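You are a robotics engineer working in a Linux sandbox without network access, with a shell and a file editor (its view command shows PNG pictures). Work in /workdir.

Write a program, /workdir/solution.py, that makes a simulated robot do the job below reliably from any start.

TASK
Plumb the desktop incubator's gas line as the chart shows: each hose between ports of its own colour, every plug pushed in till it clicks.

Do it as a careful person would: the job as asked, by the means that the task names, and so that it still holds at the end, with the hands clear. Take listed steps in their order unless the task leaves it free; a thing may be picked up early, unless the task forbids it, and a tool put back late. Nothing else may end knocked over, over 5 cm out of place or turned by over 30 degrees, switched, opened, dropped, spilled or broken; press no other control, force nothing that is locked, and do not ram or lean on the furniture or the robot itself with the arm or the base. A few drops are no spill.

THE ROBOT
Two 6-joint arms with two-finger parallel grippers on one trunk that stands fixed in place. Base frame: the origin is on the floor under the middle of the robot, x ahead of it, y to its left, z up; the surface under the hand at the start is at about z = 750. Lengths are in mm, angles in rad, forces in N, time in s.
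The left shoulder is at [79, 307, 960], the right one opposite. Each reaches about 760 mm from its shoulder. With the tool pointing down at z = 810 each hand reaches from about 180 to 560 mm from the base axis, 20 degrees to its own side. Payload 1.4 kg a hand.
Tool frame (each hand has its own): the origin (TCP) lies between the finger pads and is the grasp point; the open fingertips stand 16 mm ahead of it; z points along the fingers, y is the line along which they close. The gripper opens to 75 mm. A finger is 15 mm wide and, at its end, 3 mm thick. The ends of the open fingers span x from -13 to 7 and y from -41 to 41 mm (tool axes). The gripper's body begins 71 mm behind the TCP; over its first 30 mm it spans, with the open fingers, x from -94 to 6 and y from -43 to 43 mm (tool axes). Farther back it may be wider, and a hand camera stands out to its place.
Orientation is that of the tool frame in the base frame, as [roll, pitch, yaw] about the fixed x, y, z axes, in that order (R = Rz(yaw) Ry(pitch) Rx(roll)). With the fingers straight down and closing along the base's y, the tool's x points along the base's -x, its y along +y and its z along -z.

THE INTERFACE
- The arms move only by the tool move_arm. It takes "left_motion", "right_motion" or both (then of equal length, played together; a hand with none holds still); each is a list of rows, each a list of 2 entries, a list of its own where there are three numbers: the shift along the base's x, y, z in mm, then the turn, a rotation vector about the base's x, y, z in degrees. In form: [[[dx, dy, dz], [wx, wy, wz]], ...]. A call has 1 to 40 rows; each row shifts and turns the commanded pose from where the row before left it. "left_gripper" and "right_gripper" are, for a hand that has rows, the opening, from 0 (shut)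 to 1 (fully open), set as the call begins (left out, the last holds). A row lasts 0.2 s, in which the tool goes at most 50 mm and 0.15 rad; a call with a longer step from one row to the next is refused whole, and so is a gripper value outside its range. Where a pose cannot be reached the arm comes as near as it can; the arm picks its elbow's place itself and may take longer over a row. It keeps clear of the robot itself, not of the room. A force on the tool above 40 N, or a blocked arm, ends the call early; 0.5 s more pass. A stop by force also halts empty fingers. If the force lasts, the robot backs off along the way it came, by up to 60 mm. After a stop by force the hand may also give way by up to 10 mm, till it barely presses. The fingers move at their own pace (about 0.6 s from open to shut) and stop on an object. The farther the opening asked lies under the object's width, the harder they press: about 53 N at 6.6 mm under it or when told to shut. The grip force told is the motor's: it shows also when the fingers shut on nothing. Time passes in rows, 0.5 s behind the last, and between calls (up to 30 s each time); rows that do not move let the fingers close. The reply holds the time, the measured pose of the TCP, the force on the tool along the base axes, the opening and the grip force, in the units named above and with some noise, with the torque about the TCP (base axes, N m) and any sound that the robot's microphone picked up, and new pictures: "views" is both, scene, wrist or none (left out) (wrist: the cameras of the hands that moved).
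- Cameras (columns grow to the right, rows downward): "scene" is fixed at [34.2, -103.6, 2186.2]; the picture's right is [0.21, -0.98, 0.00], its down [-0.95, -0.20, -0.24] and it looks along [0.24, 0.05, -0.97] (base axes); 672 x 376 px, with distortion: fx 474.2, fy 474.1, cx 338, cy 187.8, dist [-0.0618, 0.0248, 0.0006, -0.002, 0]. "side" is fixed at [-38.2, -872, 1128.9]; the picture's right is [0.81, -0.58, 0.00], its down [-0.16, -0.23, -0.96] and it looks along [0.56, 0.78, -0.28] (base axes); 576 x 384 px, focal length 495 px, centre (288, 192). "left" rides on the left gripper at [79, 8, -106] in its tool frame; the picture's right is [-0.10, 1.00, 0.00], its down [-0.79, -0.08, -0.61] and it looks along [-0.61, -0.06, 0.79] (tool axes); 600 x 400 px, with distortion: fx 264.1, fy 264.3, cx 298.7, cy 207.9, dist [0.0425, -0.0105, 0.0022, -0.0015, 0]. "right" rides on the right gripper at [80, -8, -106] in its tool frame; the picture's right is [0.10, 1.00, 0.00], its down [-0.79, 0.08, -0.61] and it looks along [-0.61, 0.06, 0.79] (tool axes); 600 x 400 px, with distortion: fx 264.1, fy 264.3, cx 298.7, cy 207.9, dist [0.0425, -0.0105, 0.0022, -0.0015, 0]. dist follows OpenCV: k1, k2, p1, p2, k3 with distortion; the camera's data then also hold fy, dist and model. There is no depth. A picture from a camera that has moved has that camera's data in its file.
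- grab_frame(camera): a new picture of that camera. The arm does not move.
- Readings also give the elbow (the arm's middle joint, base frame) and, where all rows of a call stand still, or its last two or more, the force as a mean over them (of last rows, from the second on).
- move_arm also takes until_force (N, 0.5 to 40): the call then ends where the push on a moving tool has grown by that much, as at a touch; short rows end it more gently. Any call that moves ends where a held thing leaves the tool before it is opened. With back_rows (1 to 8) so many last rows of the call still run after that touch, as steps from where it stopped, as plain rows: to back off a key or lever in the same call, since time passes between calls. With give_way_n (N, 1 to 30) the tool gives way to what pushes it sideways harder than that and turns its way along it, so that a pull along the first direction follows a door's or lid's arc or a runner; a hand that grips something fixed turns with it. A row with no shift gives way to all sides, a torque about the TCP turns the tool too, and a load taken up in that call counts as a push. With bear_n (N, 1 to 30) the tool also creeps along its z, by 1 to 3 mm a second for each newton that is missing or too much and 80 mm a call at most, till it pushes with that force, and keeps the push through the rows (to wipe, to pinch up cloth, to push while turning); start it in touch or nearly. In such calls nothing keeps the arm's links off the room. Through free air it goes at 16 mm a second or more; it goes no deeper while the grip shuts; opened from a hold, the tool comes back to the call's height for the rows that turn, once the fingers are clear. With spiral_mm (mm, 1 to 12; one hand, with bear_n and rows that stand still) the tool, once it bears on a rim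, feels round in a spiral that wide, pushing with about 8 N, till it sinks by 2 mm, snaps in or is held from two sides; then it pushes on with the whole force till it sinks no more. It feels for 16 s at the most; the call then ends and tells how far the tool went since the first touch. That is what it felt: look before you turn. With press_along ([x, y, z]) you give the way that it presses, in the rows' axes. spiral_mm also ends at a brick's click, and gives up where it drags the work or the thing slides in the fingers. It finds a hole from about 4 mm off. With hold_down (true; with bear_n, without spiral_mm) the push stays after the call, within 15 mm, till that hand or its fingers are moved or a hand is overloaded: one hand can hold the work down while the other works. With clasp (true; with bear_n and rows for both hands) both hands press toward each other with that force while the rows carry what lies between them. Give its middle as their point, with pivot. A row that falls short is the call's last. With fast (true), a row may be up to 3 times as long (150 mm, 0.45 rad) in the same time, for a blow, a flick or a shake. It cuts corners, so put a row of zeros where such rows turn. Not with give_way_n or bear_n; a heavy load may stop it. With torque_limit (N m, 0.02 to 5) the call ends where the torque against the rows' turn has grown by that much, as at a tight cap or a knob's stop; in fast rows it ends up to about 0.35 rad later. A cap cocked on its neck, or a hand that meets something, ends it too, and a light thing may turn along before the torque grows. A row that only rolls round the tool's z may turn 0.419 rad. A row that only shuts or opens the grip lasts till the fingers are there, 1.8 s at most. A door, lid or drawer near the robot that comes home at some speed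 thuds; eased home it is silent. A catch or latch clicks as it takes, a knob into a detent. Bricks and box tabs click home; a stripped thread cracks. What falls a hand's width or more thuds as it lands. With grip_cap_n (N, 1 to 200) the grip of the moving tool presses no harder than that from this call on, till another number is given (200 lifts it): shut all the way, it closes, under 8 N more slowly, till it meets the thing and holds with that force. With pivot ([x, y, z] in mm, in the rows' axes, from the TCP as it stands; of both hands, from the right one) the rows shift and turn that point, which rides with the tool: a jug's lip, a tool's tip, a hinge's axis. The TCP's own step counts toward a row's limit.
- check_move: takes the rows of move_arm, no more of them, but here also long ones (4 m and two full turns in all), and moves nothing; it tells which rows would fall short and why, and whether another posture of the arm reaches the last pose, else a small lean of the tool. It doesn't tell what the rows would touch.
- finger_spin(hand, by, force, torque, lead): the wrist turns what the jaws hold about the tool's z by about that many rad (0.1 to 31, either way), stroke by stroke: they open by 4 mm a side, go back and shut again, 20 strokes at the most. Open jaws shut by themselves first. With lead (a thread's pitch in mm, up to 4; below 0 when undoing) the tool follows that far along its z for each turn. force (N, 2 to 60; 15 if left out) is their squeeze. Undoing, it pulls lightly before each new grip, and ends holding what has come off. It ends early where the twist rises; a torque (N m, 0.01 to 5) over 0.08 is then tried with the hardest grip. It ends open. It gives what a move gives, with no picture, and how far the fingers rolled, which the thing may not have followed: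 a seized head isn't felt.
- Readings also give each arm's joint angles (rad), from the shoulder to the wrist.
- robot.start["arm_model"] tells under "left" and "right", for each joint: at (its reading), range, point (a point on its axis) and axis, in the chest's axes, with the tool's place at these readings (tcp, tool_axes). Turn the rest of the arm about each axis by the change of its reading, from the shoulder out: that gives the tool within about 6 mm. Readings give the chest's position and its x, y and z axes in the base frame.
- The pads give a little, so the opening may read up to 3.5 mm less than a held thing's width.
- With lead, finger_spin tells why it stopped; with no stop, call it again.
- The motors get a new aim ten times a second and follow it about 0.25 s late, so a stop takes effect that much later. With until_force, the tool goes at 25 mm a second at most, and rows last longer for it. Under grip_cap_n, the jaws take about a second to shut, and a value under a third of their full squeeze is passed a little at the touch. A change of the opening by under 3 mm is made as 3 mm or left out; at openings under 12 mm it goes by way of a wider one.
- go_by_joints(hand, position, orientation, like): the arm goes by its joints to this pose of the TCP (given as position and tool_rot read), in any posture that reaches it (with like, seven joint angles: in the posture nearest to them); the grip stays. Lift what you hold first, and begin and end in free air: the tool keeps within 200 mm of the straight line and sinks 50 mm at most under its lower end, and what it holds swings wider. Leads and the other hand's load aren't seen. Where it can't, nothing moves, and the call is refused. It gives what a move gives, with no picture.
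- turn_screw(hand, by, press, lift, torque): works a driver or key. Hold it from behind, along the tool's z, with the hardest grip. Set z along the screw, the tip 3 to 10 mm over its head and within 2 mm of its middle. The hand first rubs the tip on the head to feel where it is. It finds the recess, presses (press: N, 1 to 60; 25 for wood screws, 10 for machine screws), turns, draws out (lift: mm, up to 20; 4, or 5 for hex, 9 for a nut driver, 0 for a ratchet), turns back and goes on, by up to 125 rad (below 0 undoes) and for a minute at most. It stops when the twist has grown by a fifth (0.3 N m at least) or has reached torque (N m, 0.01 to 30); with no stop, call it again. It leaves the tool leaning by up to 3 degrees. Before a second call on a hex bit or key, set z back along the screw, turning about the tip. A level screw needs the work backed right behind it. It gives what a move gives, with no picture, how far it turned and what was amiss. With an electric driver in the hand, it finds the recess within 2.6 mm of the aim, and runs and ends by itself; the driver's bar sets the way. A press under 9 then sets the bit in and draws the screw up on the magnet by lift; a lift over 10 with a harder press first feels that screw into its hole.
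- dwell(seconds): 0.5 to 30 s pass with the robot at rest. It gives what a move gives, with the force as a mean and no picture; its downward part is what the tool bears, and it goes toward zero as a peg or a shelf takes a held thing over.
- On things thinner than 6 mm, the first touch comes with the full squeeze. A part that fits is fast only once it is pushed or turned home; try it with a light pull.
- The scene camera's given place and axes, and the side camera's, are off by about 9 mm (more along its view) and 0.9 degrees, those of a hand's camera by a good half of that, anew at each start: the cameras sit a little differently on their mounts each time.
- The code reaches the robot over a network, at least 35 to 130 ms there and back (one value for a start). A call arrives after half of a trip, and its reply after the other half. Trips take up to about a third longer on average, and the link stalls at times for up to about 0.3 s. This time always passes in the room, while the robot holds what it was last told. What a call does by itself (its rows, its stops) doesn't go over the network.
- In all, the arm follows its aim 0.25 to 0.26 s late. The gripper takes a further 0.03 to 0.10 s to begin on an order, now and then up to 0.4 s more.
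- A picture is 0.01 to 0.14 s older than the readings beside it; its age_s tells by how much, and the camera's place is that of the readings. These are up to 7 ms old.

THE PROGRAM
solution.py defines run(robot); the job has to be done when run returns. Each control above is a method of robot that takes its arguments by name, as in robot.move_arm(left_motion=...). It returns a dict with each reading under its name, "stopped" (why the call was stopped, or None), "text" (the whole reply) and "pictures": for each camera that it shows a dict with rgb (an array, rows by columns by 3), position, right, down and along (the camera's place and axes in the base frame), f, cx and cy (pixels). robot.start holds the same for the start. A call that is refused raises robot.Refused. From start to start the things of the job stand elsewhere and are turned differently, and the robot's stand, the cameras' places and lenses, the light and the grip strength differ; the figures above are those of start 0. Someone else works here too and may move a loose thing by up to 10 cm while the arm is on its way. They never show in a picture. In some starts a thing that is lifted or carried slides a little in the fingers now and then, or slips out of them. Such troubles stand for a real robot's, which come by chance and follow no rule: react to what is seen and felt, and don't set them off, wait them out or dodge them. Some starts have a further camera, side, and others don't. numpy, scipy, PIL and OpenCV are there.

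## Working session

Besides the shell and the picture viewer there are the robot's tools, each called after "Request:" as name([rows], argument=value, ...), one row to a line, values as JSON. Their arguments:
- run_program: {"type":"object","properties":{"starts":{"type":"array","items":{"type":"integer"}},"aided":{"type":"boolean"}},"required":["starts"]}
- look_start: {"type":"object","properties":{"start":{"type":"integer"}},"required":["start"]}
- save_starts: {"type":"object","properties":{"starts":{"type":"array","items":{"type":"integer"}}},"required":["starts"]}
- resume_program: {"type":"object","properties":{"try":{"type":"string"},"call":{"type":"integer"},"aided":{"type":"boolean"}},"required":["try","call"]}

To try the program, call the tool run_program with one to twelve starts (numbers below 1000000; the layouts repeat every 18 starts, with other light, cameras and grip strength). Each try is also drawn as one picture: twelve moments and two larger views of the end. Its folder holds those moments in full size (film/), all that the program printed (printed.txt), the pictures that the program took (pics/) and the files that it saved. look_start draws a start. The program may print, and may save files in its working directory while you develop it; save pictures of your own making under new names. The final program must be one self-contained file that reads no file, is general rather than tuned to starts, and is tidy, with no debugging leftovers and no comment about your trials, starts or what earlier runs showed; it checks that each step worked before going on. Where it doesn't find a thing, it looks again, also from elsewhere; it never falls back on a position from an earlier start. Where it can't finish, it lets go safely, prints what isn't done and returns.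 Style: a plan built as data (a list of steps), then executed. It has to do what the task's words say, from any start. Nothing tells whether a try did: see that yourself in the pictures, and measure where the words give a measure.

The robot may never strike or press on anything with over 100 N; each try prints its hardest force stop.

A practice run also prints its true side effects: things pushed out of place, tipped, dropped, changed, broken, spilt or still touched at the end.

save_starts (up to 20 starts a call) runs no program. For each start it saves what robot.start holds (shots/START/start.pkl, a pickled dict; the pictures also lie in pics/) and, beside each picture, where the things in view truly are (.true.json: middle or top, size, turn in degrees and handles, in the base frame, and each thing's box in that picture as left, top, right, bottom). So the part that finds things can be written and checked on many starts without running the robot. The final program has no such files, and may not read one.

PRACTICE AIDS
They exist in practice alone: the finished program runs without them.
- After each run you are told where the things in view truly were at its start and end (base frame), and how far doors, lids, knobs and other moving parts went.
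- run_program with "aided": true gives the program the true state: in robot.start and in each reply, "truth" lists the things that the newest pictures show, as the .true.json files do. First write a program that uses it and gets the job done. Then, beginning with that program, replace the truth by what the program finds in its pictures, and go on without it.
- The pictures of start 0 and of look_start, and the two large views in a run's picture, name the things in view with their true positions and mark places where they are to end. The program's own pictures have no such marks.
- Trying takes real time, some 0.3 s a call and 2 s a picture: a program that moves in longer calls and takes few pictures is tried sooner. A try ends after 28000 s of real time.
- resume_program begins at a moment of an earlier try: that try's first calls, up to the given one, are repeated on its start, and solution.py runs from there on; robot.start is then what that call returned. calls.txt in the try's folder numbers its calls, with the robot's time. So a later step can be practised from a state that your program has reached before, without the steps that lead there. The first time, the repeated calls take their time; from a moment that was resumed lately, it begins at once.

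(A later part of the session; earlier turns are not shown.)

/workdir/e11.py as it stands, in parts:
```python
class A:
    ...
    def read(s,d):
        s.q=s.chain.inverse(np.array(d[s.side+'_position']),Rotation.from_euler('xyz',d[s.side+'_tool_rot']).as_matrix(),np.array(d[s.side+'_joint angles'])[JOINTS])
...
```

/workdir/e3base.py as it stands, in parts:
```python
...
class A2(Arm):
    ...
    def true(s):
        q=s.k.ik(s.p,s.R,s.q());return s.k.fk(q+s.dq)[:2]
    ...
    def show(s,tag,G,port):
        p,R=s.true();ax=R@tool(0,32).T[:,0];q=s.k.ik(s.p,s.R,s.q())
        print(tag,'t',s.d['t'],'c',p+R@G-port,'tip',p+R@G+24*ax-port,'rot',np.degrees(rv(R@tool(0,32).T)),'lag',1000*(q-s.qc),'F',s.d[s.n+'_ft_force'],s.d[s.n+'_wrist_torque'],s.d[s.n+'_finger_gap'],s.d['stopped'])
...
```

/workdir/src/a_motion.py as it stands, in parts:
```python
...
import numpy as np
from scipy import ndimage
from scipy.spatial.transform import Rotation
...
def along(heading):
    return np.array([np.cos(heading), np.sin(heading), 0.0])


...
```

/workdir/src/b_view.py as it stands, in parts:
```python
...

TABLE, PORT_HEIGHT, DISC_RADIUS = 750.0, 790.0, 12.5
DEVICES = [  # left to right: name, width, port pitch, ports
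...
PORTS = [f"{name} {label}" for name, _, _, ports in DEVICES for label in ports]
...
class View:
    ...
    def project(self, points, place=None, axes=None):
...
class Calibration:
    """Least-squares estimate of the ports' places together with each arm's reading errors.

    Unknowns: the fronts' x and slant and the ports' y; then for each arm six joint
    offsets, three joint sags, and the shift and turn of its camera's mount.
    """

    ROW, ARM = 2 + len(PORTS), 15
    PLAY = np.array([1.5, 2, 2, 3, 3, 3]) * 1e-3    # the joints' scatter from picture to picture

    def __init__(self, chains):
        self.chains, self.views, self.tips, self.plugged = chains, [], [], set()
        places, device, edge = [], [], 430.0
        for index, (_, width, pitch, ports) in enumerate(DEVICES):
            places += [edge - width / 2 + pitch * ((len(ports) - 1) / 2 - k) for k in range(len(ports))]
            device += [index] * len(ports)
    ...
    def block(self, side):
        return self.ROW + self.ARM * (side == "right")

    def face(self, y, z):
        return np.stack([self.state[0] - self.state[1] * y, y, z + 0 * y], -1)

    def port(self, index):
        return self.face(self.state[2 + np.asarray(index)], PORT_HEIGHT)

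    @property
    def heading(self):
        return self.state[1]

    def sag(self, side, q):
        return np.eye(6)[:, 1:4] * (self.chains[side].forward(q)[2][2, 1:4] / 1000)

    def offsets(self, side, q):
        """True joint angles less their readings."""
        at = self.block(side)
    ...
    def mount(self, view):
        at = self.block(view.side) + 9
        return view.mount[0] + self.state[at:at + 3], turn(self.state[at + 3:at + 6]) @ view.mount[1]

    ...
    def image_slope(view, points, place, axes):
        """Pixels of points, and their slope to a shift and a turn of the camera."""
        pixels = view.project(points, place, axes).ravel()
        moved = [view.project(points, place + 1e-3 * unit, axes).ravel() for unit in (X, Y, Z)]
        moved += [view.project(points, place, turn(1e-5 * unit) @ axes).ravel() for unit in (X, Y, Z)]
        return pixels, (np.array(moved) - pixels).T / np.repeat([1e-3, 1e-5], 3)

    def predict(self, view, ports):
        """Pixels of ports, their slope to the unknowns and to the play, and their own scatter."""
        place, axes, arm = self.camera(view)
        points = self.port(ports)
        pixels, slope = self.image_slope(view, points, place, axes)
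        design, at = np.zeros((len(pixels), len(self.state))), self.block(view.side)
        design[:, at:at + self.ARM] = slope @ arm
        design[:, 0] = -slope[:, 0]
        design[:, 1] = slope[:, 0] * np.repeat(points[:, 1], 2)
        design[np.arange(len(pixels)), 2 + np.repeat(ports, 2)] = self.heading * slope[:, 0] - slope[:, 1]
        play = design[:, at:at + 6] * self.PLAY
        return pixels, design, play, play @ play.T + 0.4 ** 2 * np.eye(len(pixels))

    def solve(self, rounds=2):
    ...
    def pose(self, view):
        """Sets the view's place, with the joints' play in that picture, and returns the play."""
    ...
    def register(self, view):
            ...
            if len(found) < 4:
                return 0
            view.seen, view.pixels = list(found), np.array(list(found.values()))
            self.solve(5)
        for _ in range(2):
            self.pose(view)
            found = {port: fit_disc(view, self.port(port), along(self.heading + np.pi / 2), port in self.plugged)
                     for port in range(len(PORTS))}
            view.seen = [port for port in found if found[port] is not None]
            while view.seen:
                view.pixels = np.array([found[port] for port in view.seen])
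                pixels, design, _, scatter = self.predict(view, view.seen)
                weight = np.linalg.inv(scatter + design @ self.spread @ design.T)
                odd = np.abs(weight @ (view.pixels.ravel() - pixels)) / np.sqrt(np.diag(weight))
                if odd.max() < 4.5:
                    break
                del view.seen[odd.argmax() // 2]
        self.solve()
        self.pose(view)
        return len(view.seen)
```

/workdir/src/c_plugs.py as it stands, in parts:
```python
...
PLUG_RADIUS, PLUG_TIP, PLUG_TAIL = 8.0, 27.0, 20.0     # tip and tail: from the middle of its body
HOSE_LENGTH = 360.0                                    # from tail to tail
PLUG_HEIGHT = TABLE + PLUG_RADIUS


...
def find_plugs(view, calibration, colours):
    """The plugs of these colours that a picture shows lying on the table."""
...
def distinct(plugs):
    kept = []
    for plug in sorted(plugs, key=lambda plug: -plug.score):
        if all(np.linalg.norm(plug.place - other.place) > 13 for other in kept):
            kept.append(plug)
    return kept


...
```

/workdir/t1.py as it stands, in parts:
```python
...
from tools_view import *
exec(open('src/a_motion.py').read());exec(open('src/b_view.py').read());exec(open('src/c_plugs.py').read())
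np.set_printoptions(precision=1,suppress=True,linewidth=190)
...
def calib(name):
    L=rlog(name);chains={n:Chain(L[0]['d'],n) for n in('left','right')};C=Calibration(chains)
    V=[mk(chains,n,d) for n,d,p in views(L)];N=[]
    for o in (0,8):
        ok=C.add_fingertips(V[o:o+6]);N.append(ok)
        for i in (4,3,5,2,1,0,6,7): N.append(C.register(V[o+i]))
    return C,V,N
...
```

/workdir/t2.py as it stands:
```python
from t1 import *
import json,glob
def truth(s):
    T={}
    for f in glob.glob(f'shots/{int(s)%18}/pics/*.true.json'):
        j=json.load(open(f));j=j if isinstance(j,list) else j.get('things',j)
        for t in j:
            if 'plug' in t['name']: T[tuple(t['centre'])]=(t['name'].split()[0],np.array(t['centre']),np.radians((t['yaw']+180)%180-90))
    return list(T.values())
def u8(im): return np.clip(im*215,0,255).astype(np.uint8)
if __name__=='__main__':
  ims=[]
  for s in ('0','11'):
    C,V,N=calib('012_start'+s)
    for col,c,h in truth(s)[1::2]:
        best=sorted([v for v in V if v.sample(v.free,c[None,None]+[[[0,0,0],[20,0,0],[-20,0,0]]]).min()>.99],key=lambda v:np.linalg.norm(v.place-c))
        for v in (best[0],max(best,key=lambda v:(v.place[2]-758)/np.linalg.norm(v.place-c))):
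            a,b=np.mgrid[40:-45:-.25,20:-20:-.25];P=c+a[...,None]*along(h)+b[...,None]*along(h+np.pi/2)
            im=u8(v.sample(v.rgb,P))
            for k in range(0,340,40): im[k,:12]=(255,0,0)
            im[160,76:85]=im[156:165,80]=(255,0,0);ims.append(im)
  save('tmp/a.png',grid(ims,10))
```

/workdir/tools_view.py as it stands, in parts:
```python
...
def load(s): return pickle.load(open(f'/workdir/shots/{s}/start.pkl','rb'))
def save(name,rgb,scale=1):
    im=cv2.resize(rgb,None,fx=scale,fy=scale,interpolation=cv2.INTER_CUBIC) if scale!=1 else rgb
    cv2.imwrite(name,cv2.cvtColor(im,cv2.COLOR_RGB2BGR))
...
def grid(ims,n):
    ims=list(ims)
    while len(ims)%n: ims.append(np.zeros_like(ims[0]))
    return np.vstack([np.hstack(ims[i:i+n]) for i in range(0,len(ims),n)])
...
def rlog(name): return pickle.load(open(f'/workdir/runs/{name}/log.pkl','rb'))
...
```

```bash
cd /workdir && cat e7.py && echo ------- && cat e3base.py && echo ------ && cat e9.py && echo ----- && cat t3.py && cat fake.py && ls runs shots | head -80
```

```text
def run(robot):
    LOG.append(dict(tag='start',d=robot.start))
    L,R=A2(robot,'left'),A2(robot,'right')
    try:
        L.travel(np.array([400,330,930.]),tool(-30,20))
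        R.travel(np.array([400,-60,900.]),tool(0,32),grip=.42)
        c=np.array([467,-14,758.]);Q=tool(-7,32);ax=np.array([np.cos(np.radians(-7)),np.sin(np.radians(-7)),0])
        g=c-1*ax+[0,0,-8]-Q@TIP
        R.travel(g+[-15,0,50],Q);R.settle(g+[-8,0,20],Q,tag='above',n=1);R.bias*=0
        R.travel(g+[0,0,-9],Q,step=5);print(R.true()[0]-g);R.snap('at')
        R.grip(0)
        p,Q=R.true();G=(c-p)@Q;G[1]=0;print('G',G)
        R.travel(p+[-20,0,45],Q,step=12)
        port=np.array([501.5,63.1,789.3]);Q=tool(0,32);T=G+Q.T@[27,0,0]
        R.travel(port-[25,0,-8]-Q@T,Q,step=12)
        L.travel(np.array([440,270,860.]),tool(-60,25));L.travel(np.array([455,230,820.]),tool(-70,28),step=12)
        def tip():
            p,Q=R.true();return p+Q@T-port
        def probe(off,F=2.5):
            qt=R.k.ik(port+[2,*off]-Q@T,Q,R.q())-R.dq;qb=R.k.ik(port+[-12,*off]-Q@T,Q,qt)-R.dq
            s=np.sign(qt-qb);lag=DK*s;qb=qt-s*np.maximum(abs(qt-qb),.015)
            qs=[qb-DK*s]*3+list(np.linspace(qb,qt,6)+lag)+[qt+lag+spring(R,qt,T,[f,0,0]) for f in (F/2,F,F,F)]
            fine(R,qs,tag='probe');LOG[-1]['tip']=tip()
            print('probe',off,'tip',tip(),'d',tip()[1:]-off,'q',1000*(R.k.ik(R.p,R.R,qt)-qt),'F',R.d['right_ft_force'])
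            return qt
        off=np.zeros(2)
        for i in range(8):
            probe(off)
            if np.linalg.norm(tip()[1:])<.8: break
            off=off-.6*tip()[1:]
        R.snap('p',['right','left'])
        for F in list(range(4,34,2))+[20,12,5,0]:
            q=R.k.ik(port+[max(0,tip()[0]-.33*max(F-2,0)),*tip()[1:]]-Q@T,Q,R.q())-R.dq
            fine(R,[q+spring(R,q,T,[F,0,0])]*3,tag='push');R.show(f'F{F}',G,port)
            if F in (10,20,32): R.snap('f',['left'])
            if R.d['stopped']: break
        R.snap('end',['right','left'])
        print({k:v for k,v in R.d.items() if k not in ('pictures','text')})
        q=R.k.ik(R.p,R.R,R.q())
        for F in (-2,-4,0):
            fine(R,[q+spring(R,q,T,[F,0,0])]*3,tag='pull');R.show(f'F{F}',G,port)
        R.grip(.42);R.snap('open',['right','left'])
        p,Q2=R.true();R.travel(p+[-10,0,35],Q2,step=8);R.snap('up',['right','left'])
        R.travel(p+[-50,0,70],Q2,step=12);R.snap('up',['right','left'])
    finally:
        dump()
-------
CAL={}
CAL['left']= [[0.01398, -0.00623, 0.00202, -0.02497, 0.04494, 0.05221], [78.64423, 7.19782, -107.69341], [-0.51085, -0.55029, 1.60611]]
CAL['right']= [[0.01264, 0.00453, 0.00239, -0.0437, 0.03978, -0.03486], [80.55271, -12.70809, -106.41245], [-0.5406, -0.48913, 1.4088]]
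np.set_printoptions(precision=1,suppress=True,linewidth=170)
TIP=np.array([6,0,16.])
class A2(Arm):
    def __init__(s,robot,n):
        Arm.__init__(s,robot,n);s.k=Kin(robot.start,n);s.dq=np.array(CAL[n][0]);s.qc=s.q();s.cp,s.cR,_=s.k.fk(s.qc)
        D=np.array([10,20,20,20,16,20])*1e-3;s.hi=D.copy();s.lo=-D
    def q(s): return np.array(s.d[s.n+'_joint angles'])[J6]
    def true(s):
        q=s.k.ik(s.p,s.R,s.q());return s.k.fk(q+s.dq)[:2]
    def path(s,qs,**k):
        rows=[];p,R=s.cp,s.cR
        for q in qs:
            p2,R2,_=s.k.fk(q);rows.append([list(p2-p),list(np.degrees(rv(R2@R.T)))]);p,R=p2,R2
        s.qc=qs[-1];d=s.call(rows,quiet=True,**k);LOG[-1]['qc']=s.qc.copy()
        x=[l for l in d['text'].split('\n') if not l.startswith(('left','right','chest','t:','truth','{'))]
        if x: print('   >>',x)
        return d
    def travel(s,p,R,step=25,**k):
        p0,R0=s.true();w=rv(R@R0.T);n=int(max(2,np.ceil(np.linalg.norm(p-p0)/step),np.ceil(np.linalg.norm(w)/.1)))
        qs=[];q=s.q()+s.dq
        for t in np.linspace(0,1,n+1)[1:]:
            q=s.k.ik(p0+(p-p0)*t,ex(w*t)@R0,q);qs.append(q-s.dq+(s.hi+s.lo)/2)
        return s.path(qs,**k)
    def place(s,p,R,n=3,tag='',tol=.6,**k):
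        qd=s.k.ik(p,R,s.q()+s.dq)-s.dq
        for i in range(n):
            q=s.q();e=qd-q;mid=(s.hi+s.lo)/2
            lag=np.where(e>.001,s.hi,np.where(e<-.001,s.lo,mid));m=int(np.ceil(np.linalg.norm(p-s.true()[0])/6))
            qs=[q+e*t+lag for t in np.linspace(0,1,m+1)[1:]]
            s.path(qs+[qs[-1]]*2+[qd+mid],tag=tag,**k)
            r=qd-s.q();s.hi+=np.where(e>.001,np.clip(r,-.008,.008),0);s.lo+=np.where(e<-.001,np.clip(r,-.008,.008),0)
            pp,RR=s.true();print(tag,i,'t',s.d['t'],'err',pp-p,np.degrees(rv(RR@R.T)),'q',-1000*r,'hi',1000*s.hi,'lo',1000*s.lo,'F',s.d[s.n+'_ft_force'])
            if np.linalg.norm(pp-p)<tol: break
    def snap(s,tag,cams=None):
        for c in cams or [s.n]:
            d=s.r.grab_frame(camera=c);LOG.append(dict(tag=tag,cam=c,d=d,last=s.d));print('pic',len(LOG)-1,tag,c)
    def grip(s,g,n=4,**k):
        d=s.path([s.qc]*n,grip=g,tag='grip',**k);print('gap',d[s.n+'_finger_gap'],d[s.n+'_grip_force'],s.true()[0])
    def settle(s,p,R,n=3,tag='',tol=.8,**k):
        qd=s.k.ik(p,R,s.q()+s.dq)-s.dq
        D=np.array([8,24,-20,18,17,15])*1e-3
        if not hasattr(s,'bias'): s.bias=np.zeros(6)
        for i in range(n):
            q=qd+s.bias;m=int(np.ceil(np.linalg.norm(p-s.true()[0])/8))
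            seq=[a*(-1)**i for i,a in enumerate(np.linspace(1.7,.7,10)) for _ in range(2)]
            s.path(list(np.linspace(s.qc,q,m+1)[1:])+[q+D*a for a in seq]+[q],tag=tag,**k)
            r=qd-s.k.ik(s.p,s.R,s.q());s.bias+=.7*np.clip(r,-.015,.015)
            pp,RR=s.true();print(tag,i,'t',s.d['t'],'err',pp-p,np.degrees(rv(RR@R.T)),'q',-1000*r,'bias',1000*s.bias,'F',s.d[s.n+'_ft_force'])
            if np.linalg.norm(pp-p)<tol: break
    def show(s,tag,G,port):
        p,R=s.true();ax=R@tool(0,32).T[:,0];q=s.k.ik(s.p,s.R,s.q())
        print(tag,'t',s.d['t'],'c',p+R@G-port,'tip',p+R@G+24*ax-port,'rot',np.degrees(rv(R@tool(0,32).T)),'lag',1000*(q-s.qc),'F',s.d[s.n+'_ft_force'],s.d[s.n+'_wrist_torque'],s.d[s.n+'_finger_gap'],s.d['stopped'])
KP=np.array([80,80,80,10,10,10.]);DK=np.array([6,20,16,14,14,12])*1e-3
def fine(s,qs,**k):
    out=[];q=s.qc
    for t in qs:
        p,R,_=s.k.fk(q);p2,R2,_=s.k.fk(t);m=int(max(1,np.ceil(np.linalg.norm(p2-p)/45),np.ceil(np.linalg.norm(rv(R2@R.T))/.135)))
        out+=list(np.linspace(q,t,m+1)[1:]);q=t
    return s.path(out,**k)
def spring(s,q,T,F):
    p,R,J=s.k.fk(q+s.dq);r=R@T
    return (J[:3].T@F+J[3:].T@np.cross(r,F))/1000/KP
------
def run(robot):
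    robot.start['arm_model']=ST['arm_model']
    LOG.append(dict(tag='start',d=robot.start))
    L,R=A2(robot,'left'),A2(robot,'right');R.qc=np.array(QC);R.cp,R.cR,_=R.k.fk(R.qc)
    try:
        G=np.array([-3.7,0,10.7])
        port=np.array([501.5,63.1,789.3]);Q=tool(0,32);T=G+Q.T@[27,0,0]
        def mv(qs,tag,**k):
            t=R.d['t'];n=len(qs)
            try: fine(R,qs,tag=tag,**k)
            except robot.Refused as e: print('refused',e);return
            R.show(tag+f' n={n} dt={R.d["t"]-t:.1f}',G,port)
            if R.d['stopped']: R.qc=R.k.ik(R.p,R.R,R.q());R.cp,R.cR,_=R.k.fk(R.qc)
        q=R.k.ik(port+[0,-4,-3]-Q@T,Q,R.q())-R.dq
        def S(*Fs): return [q+spring(R,q,T,[F,0,0]) for F in Fs]
        def reset():
            qb=R.k.ik(port+[-10,-4,-3]-Q@T,Q,R.q())-R.dq
            fine(R,[qb]*2+[q]*2+S(2,4))
        for n in (1,2,3,4,6,10):
            reset();mv(S(8,12,16,20,24,28,31,*[34]*n,31,28,24,20),f'pulse{n}')
        reset();mv(S(8,12,16,20,24,28,31,34),'end34')
        mv(S(34),'again')
        reset();mv(S(8,12,16,20,24,28,31,*[34]*8),'giveway',give_way_n=30)
        reset();mv(S(8,12,16,20,24,28,31,*[34]*8),'fast',fast=True)
        reset();mv(S(8,12,16,20,24,28,31,*[34]*8),'bear',bear_n=30,press_along=[1,0,0])
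        mv([R.qc]*10,'bear2',bear_n=30,press_along=[1,0,0])
    finally:
        dump()
-----
from t2 import *
COL=['black','yellow','blue','green']
for s in sys.argv[1:]:
    C,V,N=calib('012_start'+s);T=truth(s);t=time.time()
    D=[find_plugs(v,C,COL) for v in V];print(s,'time',round((time.time()-t)/16,2))
    A=[(i,p) for i,d in enumerate(D) for p in d]
    top=distinct([p for i,p in A if i%8<3])
    print('  top',len(top),[round(float(p.score),2) for p in top])
    good=distinct([p for i,p in A])[:14]
    for g in sorted(good,key=lambda p:-p.place[1]):
        m=[(i,p) for i,p in A if np.linalg.norm(p.place-g.place)<13]
        E=np.array([[*(p.place-g.place)[:2],np.degrees(p.heading-g.heading)] for i,p in m])
        if np.abs(E[:,:2]).max()>3 or np.abs(E[:,2]).max()>9 or g.score<.6: print('  ',g.colour,g.place[:2],round(np.degrees(g.heading)),[(i,round(float(p.score),2),e.round().astype(int).tolist()) for (i,p),e in zip(m,E) if abs(e[:2]).max()>3 or abs(e[2])>9],round(g.score,2))
    print('  false',[(i,p.colour,p.place[:2].round().tolist(),round(float(p.score),2)) for i,p in A if all(np.linalg.norm(p.place-g.place)>=13 for g in good)])
import pickle,numpy as np,sys
from scipy.spatial.transform import Rotation as Rot
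g={};exec(open('solution.py').read(),g)
class Fake:
    class Refused(Exception): pass
    def __init__(s): s.start=pickle.load(open('shots/0/start.pkl','rb'));s.d=dict(s.start,stopped=None);s.ch={n:g['Chain'](s.start,n) for n in('left','right')}
    def move_arm(s,**k):
        for n in ('left','right'):
            assert len(k.get(n+'_motion',[]))<=40
            for a,b in k.get(n+'_motion',[]):
                assert np.linalg.norm(a)<50 and np.linalg.norm(np.radians(b))<.15
                s.d[n+'_position']=np.add(s.d[n+'_position'],a);R=Rot.from_rotvec(b,degrees=True)*Rot.from_euler('xyz',s.d[n+'_tool_rot']);s.d[n+'_tool_rot']=R.as_euler('xyz')
                q=np.array(s.d[n+'_joint angles']);q[g['JOINTS']]=s.ch[n].inverse(s.d[n+'_position'],R.as_matrix(),q[g['JOINTS']]);s.d[n+'_joint angles']=q
        return dict(s.d)
g['run'](Fake());print(len(g['LOG']))
runs:
002_start0
003_start0
004_start0
005_start1
006_start0
007_start0
008_start0
009_start0
010_start0
012_start0
012_start10
012_start11
012_start14
012_start15
012_start16
012_start3
012_start5
012_start7

shots:
0
1
10
11
12
13
14
15
16
17
2
3
4
5
6
7
8
9
```

```bash
cd /workdir && python3 -c "
import json
j=json.load(open('shots/0/pics/000_scene.true.json'))
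j=j if isinstance(j,list) else j.get('things',j)
for t in j: print({k:v for k,v in t.items() if k!='box'})
" | cut -c1-260; ls shots/0/pics
```

```text
{'name': 'black gas hose', 'centre': [296.0, 367.0, 753.0], 'corners': [[231.0, 396.0, 753.0], [227.0, 346.0, 753.0], [382.0, 327.0, 758.0], [389.0, 387.0, 758.0]], 'top_z': 758.0}
{'name': 'black hose plug', 'centre': [410.0, 384.0, 758.0], 'size': [16.0, 16.0, 48.0], 'yaw': -97.0, 'tilt': 90, 'foot_top_z': [750.0, 766.0]}
{'name': 'black hose plug', 'centre': [404.0, 325.0, 758.0], 'size': [16.0, 16.0, 48.0], 'yaw': -97.0, 'tilt': 90, 'foot_top_z': [750.0, 766.0]}
{'name': 'black gas hose', 'centre': [252.0, 131.0, 753.0], 'corners': [[207.0, 187.0, 753.0], [181.0, 145.0, 752.0], [310.0, 56.0, 758.0], [343.0, 106.0, 758.0]], 'top_z': 758.0}
{'name': 'black hose plug', 'centre': [361.0, 94.0, 758.0], 'size': [16.0, 16.0, 48.0], 'yaw': -124.0, 'tilt': 90, 'foot_top_z': [750.0, 766.0]}
{'name': 'black hose plug', 'centre': [328.0, 44.0, 758.0], 'size': [16.0, 16.0, 48.0], 'yaw': -124.0, 'tilt': 90, 'foot_top_z': [750.0, 766.0]}
{'name': 'yellow gas hose', 'centre': [349.0, 232.0, 753.0], 'corners': [[299.0, 287.0, 753.0], [274.0, 244.0, 753.0], [418.0, 163.0, 758.0], [445.0, 216.0, 758.0]], 'top_z': 758.0}
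{'name': 'yellow hose plug', 'centre': [465.0, 207.0, 758.0], 'size': [16.0, 16.0, 48.0], 'yaw': -117.0, 'tilt': 90, 'foot_top_z': [750.0, 766.0]}
{'name': 'yellow hose plug', 'centre': [438.0, 153.0, 758.0], 'size': [16.0, 16.0, 48.0], 'yaw': -117.0, 'tilt': 90, 'foot_top_z': [750.0, 766.0]}
{'name': 'blue gas hose', 'centre': [349.0, -29.0, 753.0], 'corners': [[277.0, -3.0, 752.0], [272.0, -44.0, 753.0], [438.0, -71.0, 758.0], [446.0, -11.0, 758.0]], 'top_z': 758.0}
{'name': 'blue hose plug', 'centre': [467.0, -14.0, 758.0], 'size': [16.0, 16.0, 48.0], 'yaw': -97.0, 'tilt': 90, 'foot_top_z': [750.0, 766.0]}
{'name': 'blue hose plug', 'centre': [460.0, -74.0, 758.0], 'size': [16.0, 16.0, 48.0], 'yaw': -97.0, 'tilt': 90, 'foot_top_z': [750.0, 766.0]}
{'name': 'green gas hose', 'centre': [255.0, -294.0, 753.0], 'corners': [[339.0, -249.0, 758.0], [184.0, -284.0, 752.0], [189.0, -329.0, 752.0], [349.0, -309.0, 758.0]], 'top_z': 758.0}
{'name': 'green hose plug', 'centre': [360.0, -246.0, 758.0], 'size': [16.0, 16.0, 48.0], 'yaw': -80.0, 'tilt': 90, 'foot_top_z': [750.0, 766.0]}
{'name': 'green hose plug', 'centre': [370.0, -305.0, 758.0], 'size': [16.0, 16.0, 48.0], 'yaw': -80.0, 'tilt': 90, 'foot_top_z': [750.0, 766.0]}
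{'name': 'blue gas hose', 'centre': [330.0, -429.0, 753.0], 'corners': [[273.0, -380.0, 752.0], [258.0, -418.0, 752.0], [402.0, -490.0, 758.0], [425.0, -435.0, 758.0]], 'top_z': 758.0}
000_left.json
000_left.png
000_left.true.json
000_right.json
000_right.png
000_right.true.json
000_scene.json
000_scene.png
000_scene.true.json
000_side.json
000_side.png
000_side.true.json
```

View /workdir/start0/pics/000_scene.png

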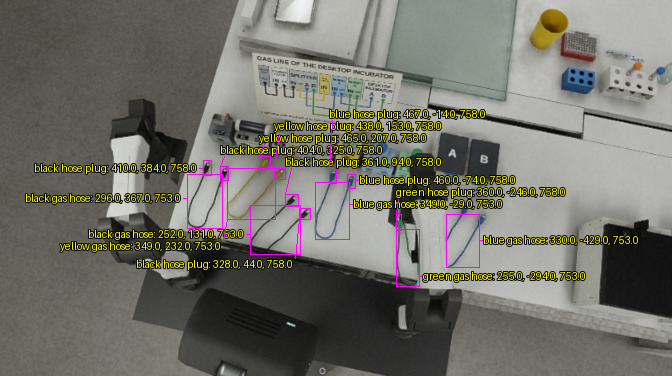

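```bash
cd /workdir && python3 -c "
import json,glob
S=set()
for f in glob.glob('shots/*/pics/*.true.json'):
  j=json.load(open(f))
  j=j if isinstance(j,list) else j.get('things',j)
  for t in j: S.add(t['name'])
print(S)
"; cat > t4.py <<'EOF'
from t2 import *
COL=['black','yellow','blue','green']
for s in sys.argv[1:]:
    C,V,N=calib('012_start'+s);T=truth(s)
    print(s,len(T),'row',C.state[0].round(1),np.degrees(C.state[1]).round(2),C.state[2].round(1))
    for i,v in enumerate(V):
        E=[]
        for p in find_plugs(v,C,COL):
            if p.score>.8:
                for col,c,h in T:
                    if col==p.colour and np.linalg.norm(c-p.place)<28: E.append(np.r_[(p.place-c)[:2],np.degrees(p.heading-h-np.pi/2+np.pi/2)%180 ])
        if E: E=np.array(E);E[:,2]=(E[:,2]+90)%180-90;print('  ',i,len(E),E.mean(0),E.std(0))
EOF
python3 t4.py 0 5
```

```text
{'yellow gas hose', 'green hose plug', 'black gas hose', 'black hose plug', 'yellow hose plug', 'blue gas hose', 'green gas hose', 'blue hose plug'}
0 10 row 510.6 0.2 356.1
   0 3 [6.4 9.8 1.4] [1.4 0.7 0.1]
   1 5 [8.  7.5 1.5] [3.3 0.5 0.9]
   2 7 [9.3 6.2 1.3] [4.9 1.3 1.4]
   3 1 [7.4 7.3 1. ] [0. 0. 0.]
   4 2 [ 5.2  4.2 -2.3] [2.5 1.2 1. ]
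   5 3 [9.1 7.4 0.5] [1.9 1.2 1.1]
   6 2 [9.  8.8 1.3] [0.5 0.2 0. ]
   7 2 [10.3  6.8 -1.3] [0.7 0.1 1.2]
   8 2 [ 6.6 -4.6  0.1] [0.2 0.4 0.6]
   9 4 [ 6.5 -2.5 -0.2] [0.9 0.7 1.1]
   10 8 [ 5.8 -0.4  0.4] [0.9 2.1 1.9]
   12 2 [ 4.8 -1.1  0.3] [0.2 0.  0. ]
   13 2 [ 4.5 -0.2 -0.5] [0.3 0.1 0.4]
   15 4 [ 5.6 -0.3  1.9] [0.4 0.8 1.4]
5 10 row 546.8 -1.5 393.3
   0 5 [0.1 7.6 1.3] [0.5 0.2 1.1]
   1 7 [2.1 3.1 0.5] [2.1 1.6 1.3]
   2 7 [1.3 1.7 0.5] [3.  1.9 1. ]
   3 4 [ 2.7  3.5 -1.3] [1.3 1.7 1.2]
   4 4 [-0.8  0.2 -1.9] [4.4 2.5 1. ]
   5 5 [1.6 4.9 1.4] [1.6 1.5 1.8]
   6 4 [0.8 5.5 1.9] [0.1 0.5 1.8]
   7 5 [ 1.8  2.3 -0.2] [0.9 1.  1.3]
   9 1 [ -5.6 -10.6  -0.5] [0. 0. 0.]
   10 6 [-4.8 -3.1 -3.8] [ 3.7 11.6  5.9]
   11 4 [-2.6  1.8 -4.6] [ 4.3 14.1  5.7]
   12 4 [-2.8  1.1 -5.2] [ 4.4 14.1  6. ]
   13 4 [-6.9  0.2 -4.9] [ 4.4 14.1  8.1]
   14 3 [-5.6 -1.2 -6.5] [ 5.1 15.1  8.4]
   15 5 [-7.1 -6.8 -4.5] [ 3.9 12.9  5.6]
```

```bash
cd /workdir && python3 -c "
from tools_view import *
for r in ('007_start0','008_start0'):
    L=rlog(r)
    print(r,[(i,l.get('tag'),l.get('cam')) for i,l in enumerate(L) if 'cam' in l])
L=rlog('008_start0')
ims=[l['d']['pictures'][l['cam']]['rgb'] for l in L if l.get('cam')=='right']
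save('tmp/a.png',grid([cv2.resize(i[100:300,170:470],None,fx=2,fy=2,interpolation=cv2.INTER_CUBIC) for i in ims[:6]],2))
"
```

```text
007_start0 [(6, 'at', 'right'), (17, 'p', 'right'), (18, 'p', 'left'), (86, 'end', 'right'), (87, 'end', 'left')]
008_start0 [(6, 'at', 'right'), (20, 'p', 'right'), (21, 'p', 'left'), (26, 'f', 'left'), (32, 'f', 'left'), (38, 'end', 'right'), (39, 'end', 'left'), (44, 'open', 'right'), (45, 'open', 'left')]
```

View /workdir/tmp/a.png

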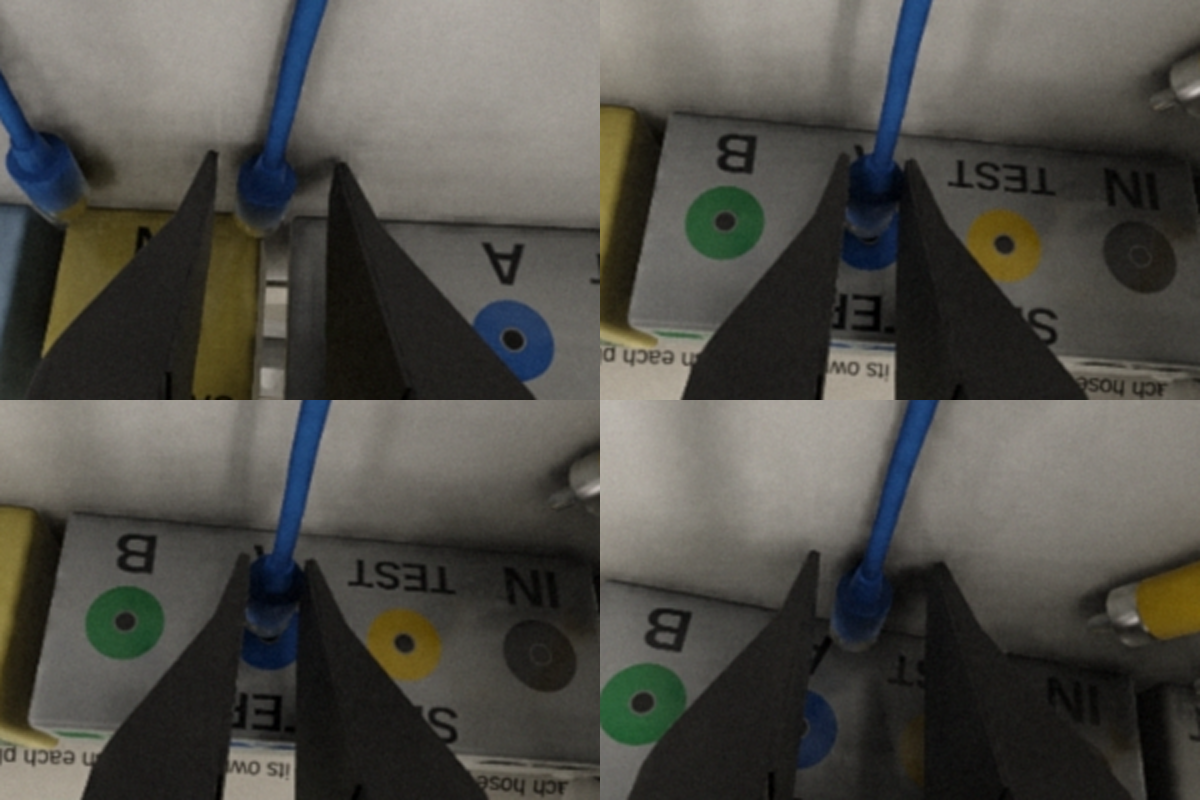

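```bash
cd /workdir && cp src/b_view.py tmp/b_view_v1.py && python3 - <<'EOF'
s=open('src/b_view.py').read()
s=s.replace('''    Unknowns: the fronts' x and slant and the ports' y; then for each arm six joint
    offsets, three joint sags, and the shift and turn of its camera's mount.
    """
''','''    Unknowns: the fronts' x and slant and the ports' y; then for each arm six joint
    offsets, three joint sags, and the shift and turn of its camera's mount; then
    x and y of each mark. Marks are plugs that several pictures of the survey show.
    """
''')
s=s.replace('''        points = self.port(ports)
        pixels, slope = self.image_slope(view, points, place, axes)
        design, at = np.zeros((len(pixels), len(self.state))), self.block(view.side)
        design[:, at:at + self.ARM] = slope @ arm
        design[:, 0] = -slope[:, 0]
        design[:, 1] = slope[:, 0] * np.repeat(points[:, 1], 2)
        design[np.arange(len(pixels)), 2 + np.repeat(ports, 2)] = self.heading * slope[:, 0] - slope[:, 1]
        play = design[:, at:at + 6] * self.PLAY
        return pixels, design, play, play @ play.T + 0.4 ** 2 * np.eye(len(pixels))
''','''        points, motion = (np.array(part) for part in zip(*map(self.point, ports)))
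        pixels, slope = self.image_slope(view, points, place, axes)
        design, at = -(slope[:, :3].reshape(-1, 2, 3) @ motion).reshape(len(pixels), -1), self.block(view.side)
        design[:, at:at + self.ARM] = slope @ arm
        play = design[:, at:at + 6] * self.PLAY
        noise = np.where(np.repeat(ports, 2) < len(PORTS), 0.4, 1.0)
        return pixels, design, play, play @ play.T + np.diag(noise ** 2)
''')
s=s.replace('''    @property
    def heading(self):''','''    def point(self, index):
        """Place of a port or, counting on from the ports, of a mark; and its slope to the unknowns."""
        slope = np.zeros((3, len(self.state)))
        if index < len(PORTS):
            slope[0, :2], slope[:2, 2 + index] = (1, -self.state[2 + index]), (-self.heading, 1)
            return self.port(index), slope
        at = self.ROW + 2 * self.ARM + 2 * (index - len(PORTS))
        slope[:2, at:at + 2] = np.eye(2)
        return np.r_[self.state[at:at + 2], PLUG_HEIGHT], slope

    def add_mark(self, sightings):
        """Adds a plug that was seen in several pictures: [(view, place)]."""
        index = len(PORTS) + (len(self.state) - self.ROW - 2 * self.ARM) // 2
        place = np.mean([place[:2] for _, place in sightings], 0)
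        self.state, self.prior = np.r_[self.state, place], np.r_[self.prior, place]
        self.weight = linalg.block_diag(self.weight, np.eye(2) / 50 ** 2)
        for view, place in sightings:
            view.seen, view.pixels = view.seen + [index], np.vstack([view.pixels.reshape(-1, 2), view.project(place)])

    @property
    def heading(self):''')
s=s.replace('TABLE, PORT_HEIGHT, DISC_RADIUS = 750.0, 790.0, 12.5','TABLE, PORT_HEIGHT, PLUG_HEIGHT, DISC_RADIUS = 750.0, 790.0, 758.0, 12.5')
s=s.replace('''            view.seen = [port for port in found if found[port] is not None]
            while view.seen:''','''            view.seen, view.pixels = [port for port in found if found[port] is not None], np.zeros((0, 2))
            while view.seen:''')
s=s.replace("                del view.seen[odd.argmax() // 2]\n","                del view.seen[odd.argmax() // 2]\n                view.pixels = np.delete(view.pixels, odd.argmax() // 2, 0)\n")
open('src/b_view.py','w').write(s)
s=open('src/a_motion.py').read().replace('from scipy import ndimage','from scipy import linalg, ndimage');open('src/a_motion.py','w').write(s)
s=open('src/c_plugs.py').read().replace('PLUG_HEIGHT = TABLE + PLUG_RADIUS\n','');open('src/c_plugs.py','w').write(s)
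EOF
cat > t4.py <<'EOF'
from t2 import *
COL=['black','yellow','blue','green']
def marks(C,V,D):
    allp=[(v,p) for v,d in zip(V,D) for p in d if p.score>.8]
    for g in distinct([p for v,p in allp]): pass
def groups(V,D):
    G=[]
    for v,d in zip(V,D):
        for p in d:
            if p.score<.82: continue
            near=[g for g in G if g[0][1].colour==p.colour and np.linalg.norm(np.mean([q.place for _,q in g],0)-p.place)<25 and abs(g[0][1].heading-p.heading)<.25]
            if not near: G.append([(v,p)])
            elif len(near)==1: near[0].append((v,p))
    return [g for g in G if len(g)>1 and len({id(v) for v,_ in g})==len(g)]
def rep(C,V,T,tag):
    D=[find_plugs(v,C,COL) for v in V];G=groups(V,D)
    E=np.vstack([np.array([p.place[:2] for v,p in g])-np.median([p.place[:2] for v,p in g],0) for g in G])
    A=[]
    for g in G:
        m=np.median([p.place for v,p in g],0)+4*along(g[0][1].heading)
        A+=[(m-c)[:2] for col,c,h in T if np.linalg.norm(m-c)<25 and col==g[0][1].colour]
    print(' ',tag,len(G),'spread',E.std(0),np.abs(E).max(0),'abs',np.mean(A,0),np.std(A,0),'row',C.state[0].round(1),np.degrees(C.state[1]).round(2),C.state[2].round(1),'mount',C.state[25:28],C.state[40:43],'sag',1000*C.state[22:25],1000*C.state[37:40])
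    return G
if __name__=='__main__':
  for s in sys.argv[1:]:
    C,V,N=calib('012_start'+s);T=truth(s);print(s)
    G=rep(C,V,T,'before')
    for g in G: C.add_mark([(v,p.place) for v,p in g])
    C.solve(4);P=[C.pose(v) for v in V]
    rep(C,V,T,'after ');print('   play',1000*np.std(P,0))
EOF
python3 t4.py 0 5 14 16 3 7 10 11 15
```

```text
0
  before 14 spread [2.8 3.1] [10.6  8.1] abs [10.1  2. ] [1.4 3.9] row 510.6 0.2 356.1 mount [ 0.6  0.3 -0.9] [ 1.3 -3.4  0.1] sag [ -2.4  -4.2 -10.7] [  6.4  -0.7 -18.2]
  after  14 spread [0.3 0.4] [1.  1.6] abs [ 8.6 -1.1] [1.1 1.2] row 509.8 0.19 356.0 mount [ 0.4  0.2 -1.1] [ 1.  -3.5 -0.2] sag [ -2.6  -6.1 -11.4] [  5.3  -3.2 -20.9]
   play [0.9 0.8 0.6 1.6 1.4 1.6]
5
  before 14 spread [3.3 4.5] [11.1 12.9] abs [2.  0.9] [3.5 4.5] row 546.8 -1.5 393.3 mount [ 6.   7.9 -2. ] [-3.1  2.2  2.6] sag [ 1.   4.7 -8.6] [-6.8  2.  -7.2]
  after  14 spread [0.4 0.7] [1.2 2.1] abs [-2.3 -7. ] [3.8 8.4] row 544.9 -1.34 393.7 mount [ 5.4  8.3 -2.6] [-3.5  2.1  2.4] sag [  5.    1.2 -17.8] [ -3.9  -0.9 -14.2]
   play [1.1 1.2 1.2 2.9 2.9 3.9]
14
  before 14 spread [3.8 2.4] [9.1 8.8] abs [-7.1 -6.3] [4. 2.] row 537.2 -1.66 441.3 mount [13.5 -2.1  5.3] [ 4.8 -1.1 -2.9] sag [ -4.1  -2.  -14.6] [-11.7  -6.5  -9.5]
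  after  14 spread [0.5 0.7] [2. 3.] abs [ -8.8 -11.4] [4.8 1.4] row 537.6 -1.59 441.9 mount [13.6 -2.   5.4] [ 4.9 -1.2 -2.9] sag [  5.5  -1.5 -20.2] [ -2.9  -5.2 -17.1]
   play [1.2 1.2 0.7 1.5 2.7 2.3]
16
  before 17 spread [4.  5.9] [15.5 20.5] abs [18.   0.8] [5.2 5.4] row 506.9 -2.38 437.4 mount [-1.6  1.   4.7] [ 5.4  0.3 -7.3] sag [  0.4  -2.7 -13.7] [-7.  -1.8 -9.3]
  after  14 spread [0.7 0.5] [4.7 2.5] abs [ 11.2 -14. ] [6.  1.8] row 506.3 -2.37 437.4 mount [-1.7  1.1  4.5] [ 5.2  0.2 -7.5] sag [  1.6  -4.4 -15.2] [ -1.   -3.  -16.5]
   play [0.9 0.7 0.5 1.4 1.8 1.9]
3
  before 14 spread [2.1 2.2] [7.2 7.8] abs [12.4 -5.6] [4.3 1.2] row 559.7 -1.19 446.3 mount [ 0.2 -0.5  4.3] [4.5 1.1 1.5] sag [ -3.5   5.2 -13.7] [-0.4  5.5 -5.2]
  after  14 spread [0.5 0.8] [2.  2.6] abs [10.3 -7.8] [4.4 0.9] row 557.4 -1.2 445.7 mount [-0.4 -0.3  3.8] [3.9 1.  1. ] sag [ -0.4   1.6 -22.5] [  5.7   1.5 -16.4]
   play [1.  1.1 1.1 2.8 2.7 3.6]
7
  before 14 spread [1.5 2.2] [6.  7.2] abs [-4.2 -4.5] [1.2 1. ] row 546.2 0.01 505.3 mount [5.7 2.2 1.2] [-1.7 -0.9 -0.5] sag [-12.2   1.2  -4.9] [ 6.2 -6.3 -8.8]
  after  14 spread [0.3 0.6] [0.9 2.6] abs [-5.9 -0. ] [0.6 0.3] row 544.9 0.14 505.8 mount [5.1 2.  0.8] [-1.8 -0.9 -0.7] sag [ -9.7  -3.1 -11.1] [  9.2  -6.6 -12.5]
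   play [0.9 0.8 0.5 1.2 2.  1.5]
10
  before 12 spread [1.5 1.3] [5.2 3.6] abs [-3.4 -0.3] [1.8 8.8] row 547.2 0.11 407.8 mount [-1.2  0.3  3.6] [ 2.9  4.9 -2.8] sag [ -5.2   0.1 -11.5] [ -3.6  -3.  -14.3]
  after  12 spread [0.4 0.5] [1.2 1.9] abs [-4.   2.4] [1.5 1.3] row 547.3 0.28 408.9 mount [-1.5  0.3  3.4] [ 2.9  5.  -2.8] sag [ -2.1  -1.3 -16.3] [ -1.9  -2.1 -16.8]
   play [1.  0.9 0.7 1.8 2.3 1.9]
11
  before 12 spread [1.  1.4] [2.6 3.5] abs [ 3.8 -0.6] [0.8 0.7] row 504.4 0.21 356.4 mount [-0.   1.3 -0.6] [ 0.8  2.2 -3. ] sag [-6.1 -2.4 -8.7] [  5.   -3.5 -22.9]
  after  12 spread [0.4 0.5] [1.6 1.5] abs [3.  0.5] [1.2 1.1] row 504.1 0.23 356.4 mount [-0.   1.4 -0.6] [ 0.6  2.2 -3.2] sag [ -1.6  -1.6 -12. ] [  9.9  -3.2 -29.9]
   play [0.7 0.9 0.5 1.4 1.7 2.1]
15
  before 14 spread [1.6 1.7] [4.6 6.1] abs [-4.1 -0.2] [5.8 4.5] row 542.8 -0.51 350.9 mount [ 0.2 -0.3  5.7] [-0.3 -2.3 -6.6] sag [ -5.  -1. -14.] [-2.  -7.2 -7.4]
  after  14 spread [0.5 0.8] [2.2 2.9] abs [-6.3 -2.5] [6.  3.9] row 541.9 -0.6 350.3 mount [ 0.1 -0.1  5.5] [-1.  -2.4 -7.1] sag [  4.5  -0.2 -23.8] [  2.4  -9.2 -19.1]
   play [1.  1.3 0.5 1.5 2.3 2. ]
```

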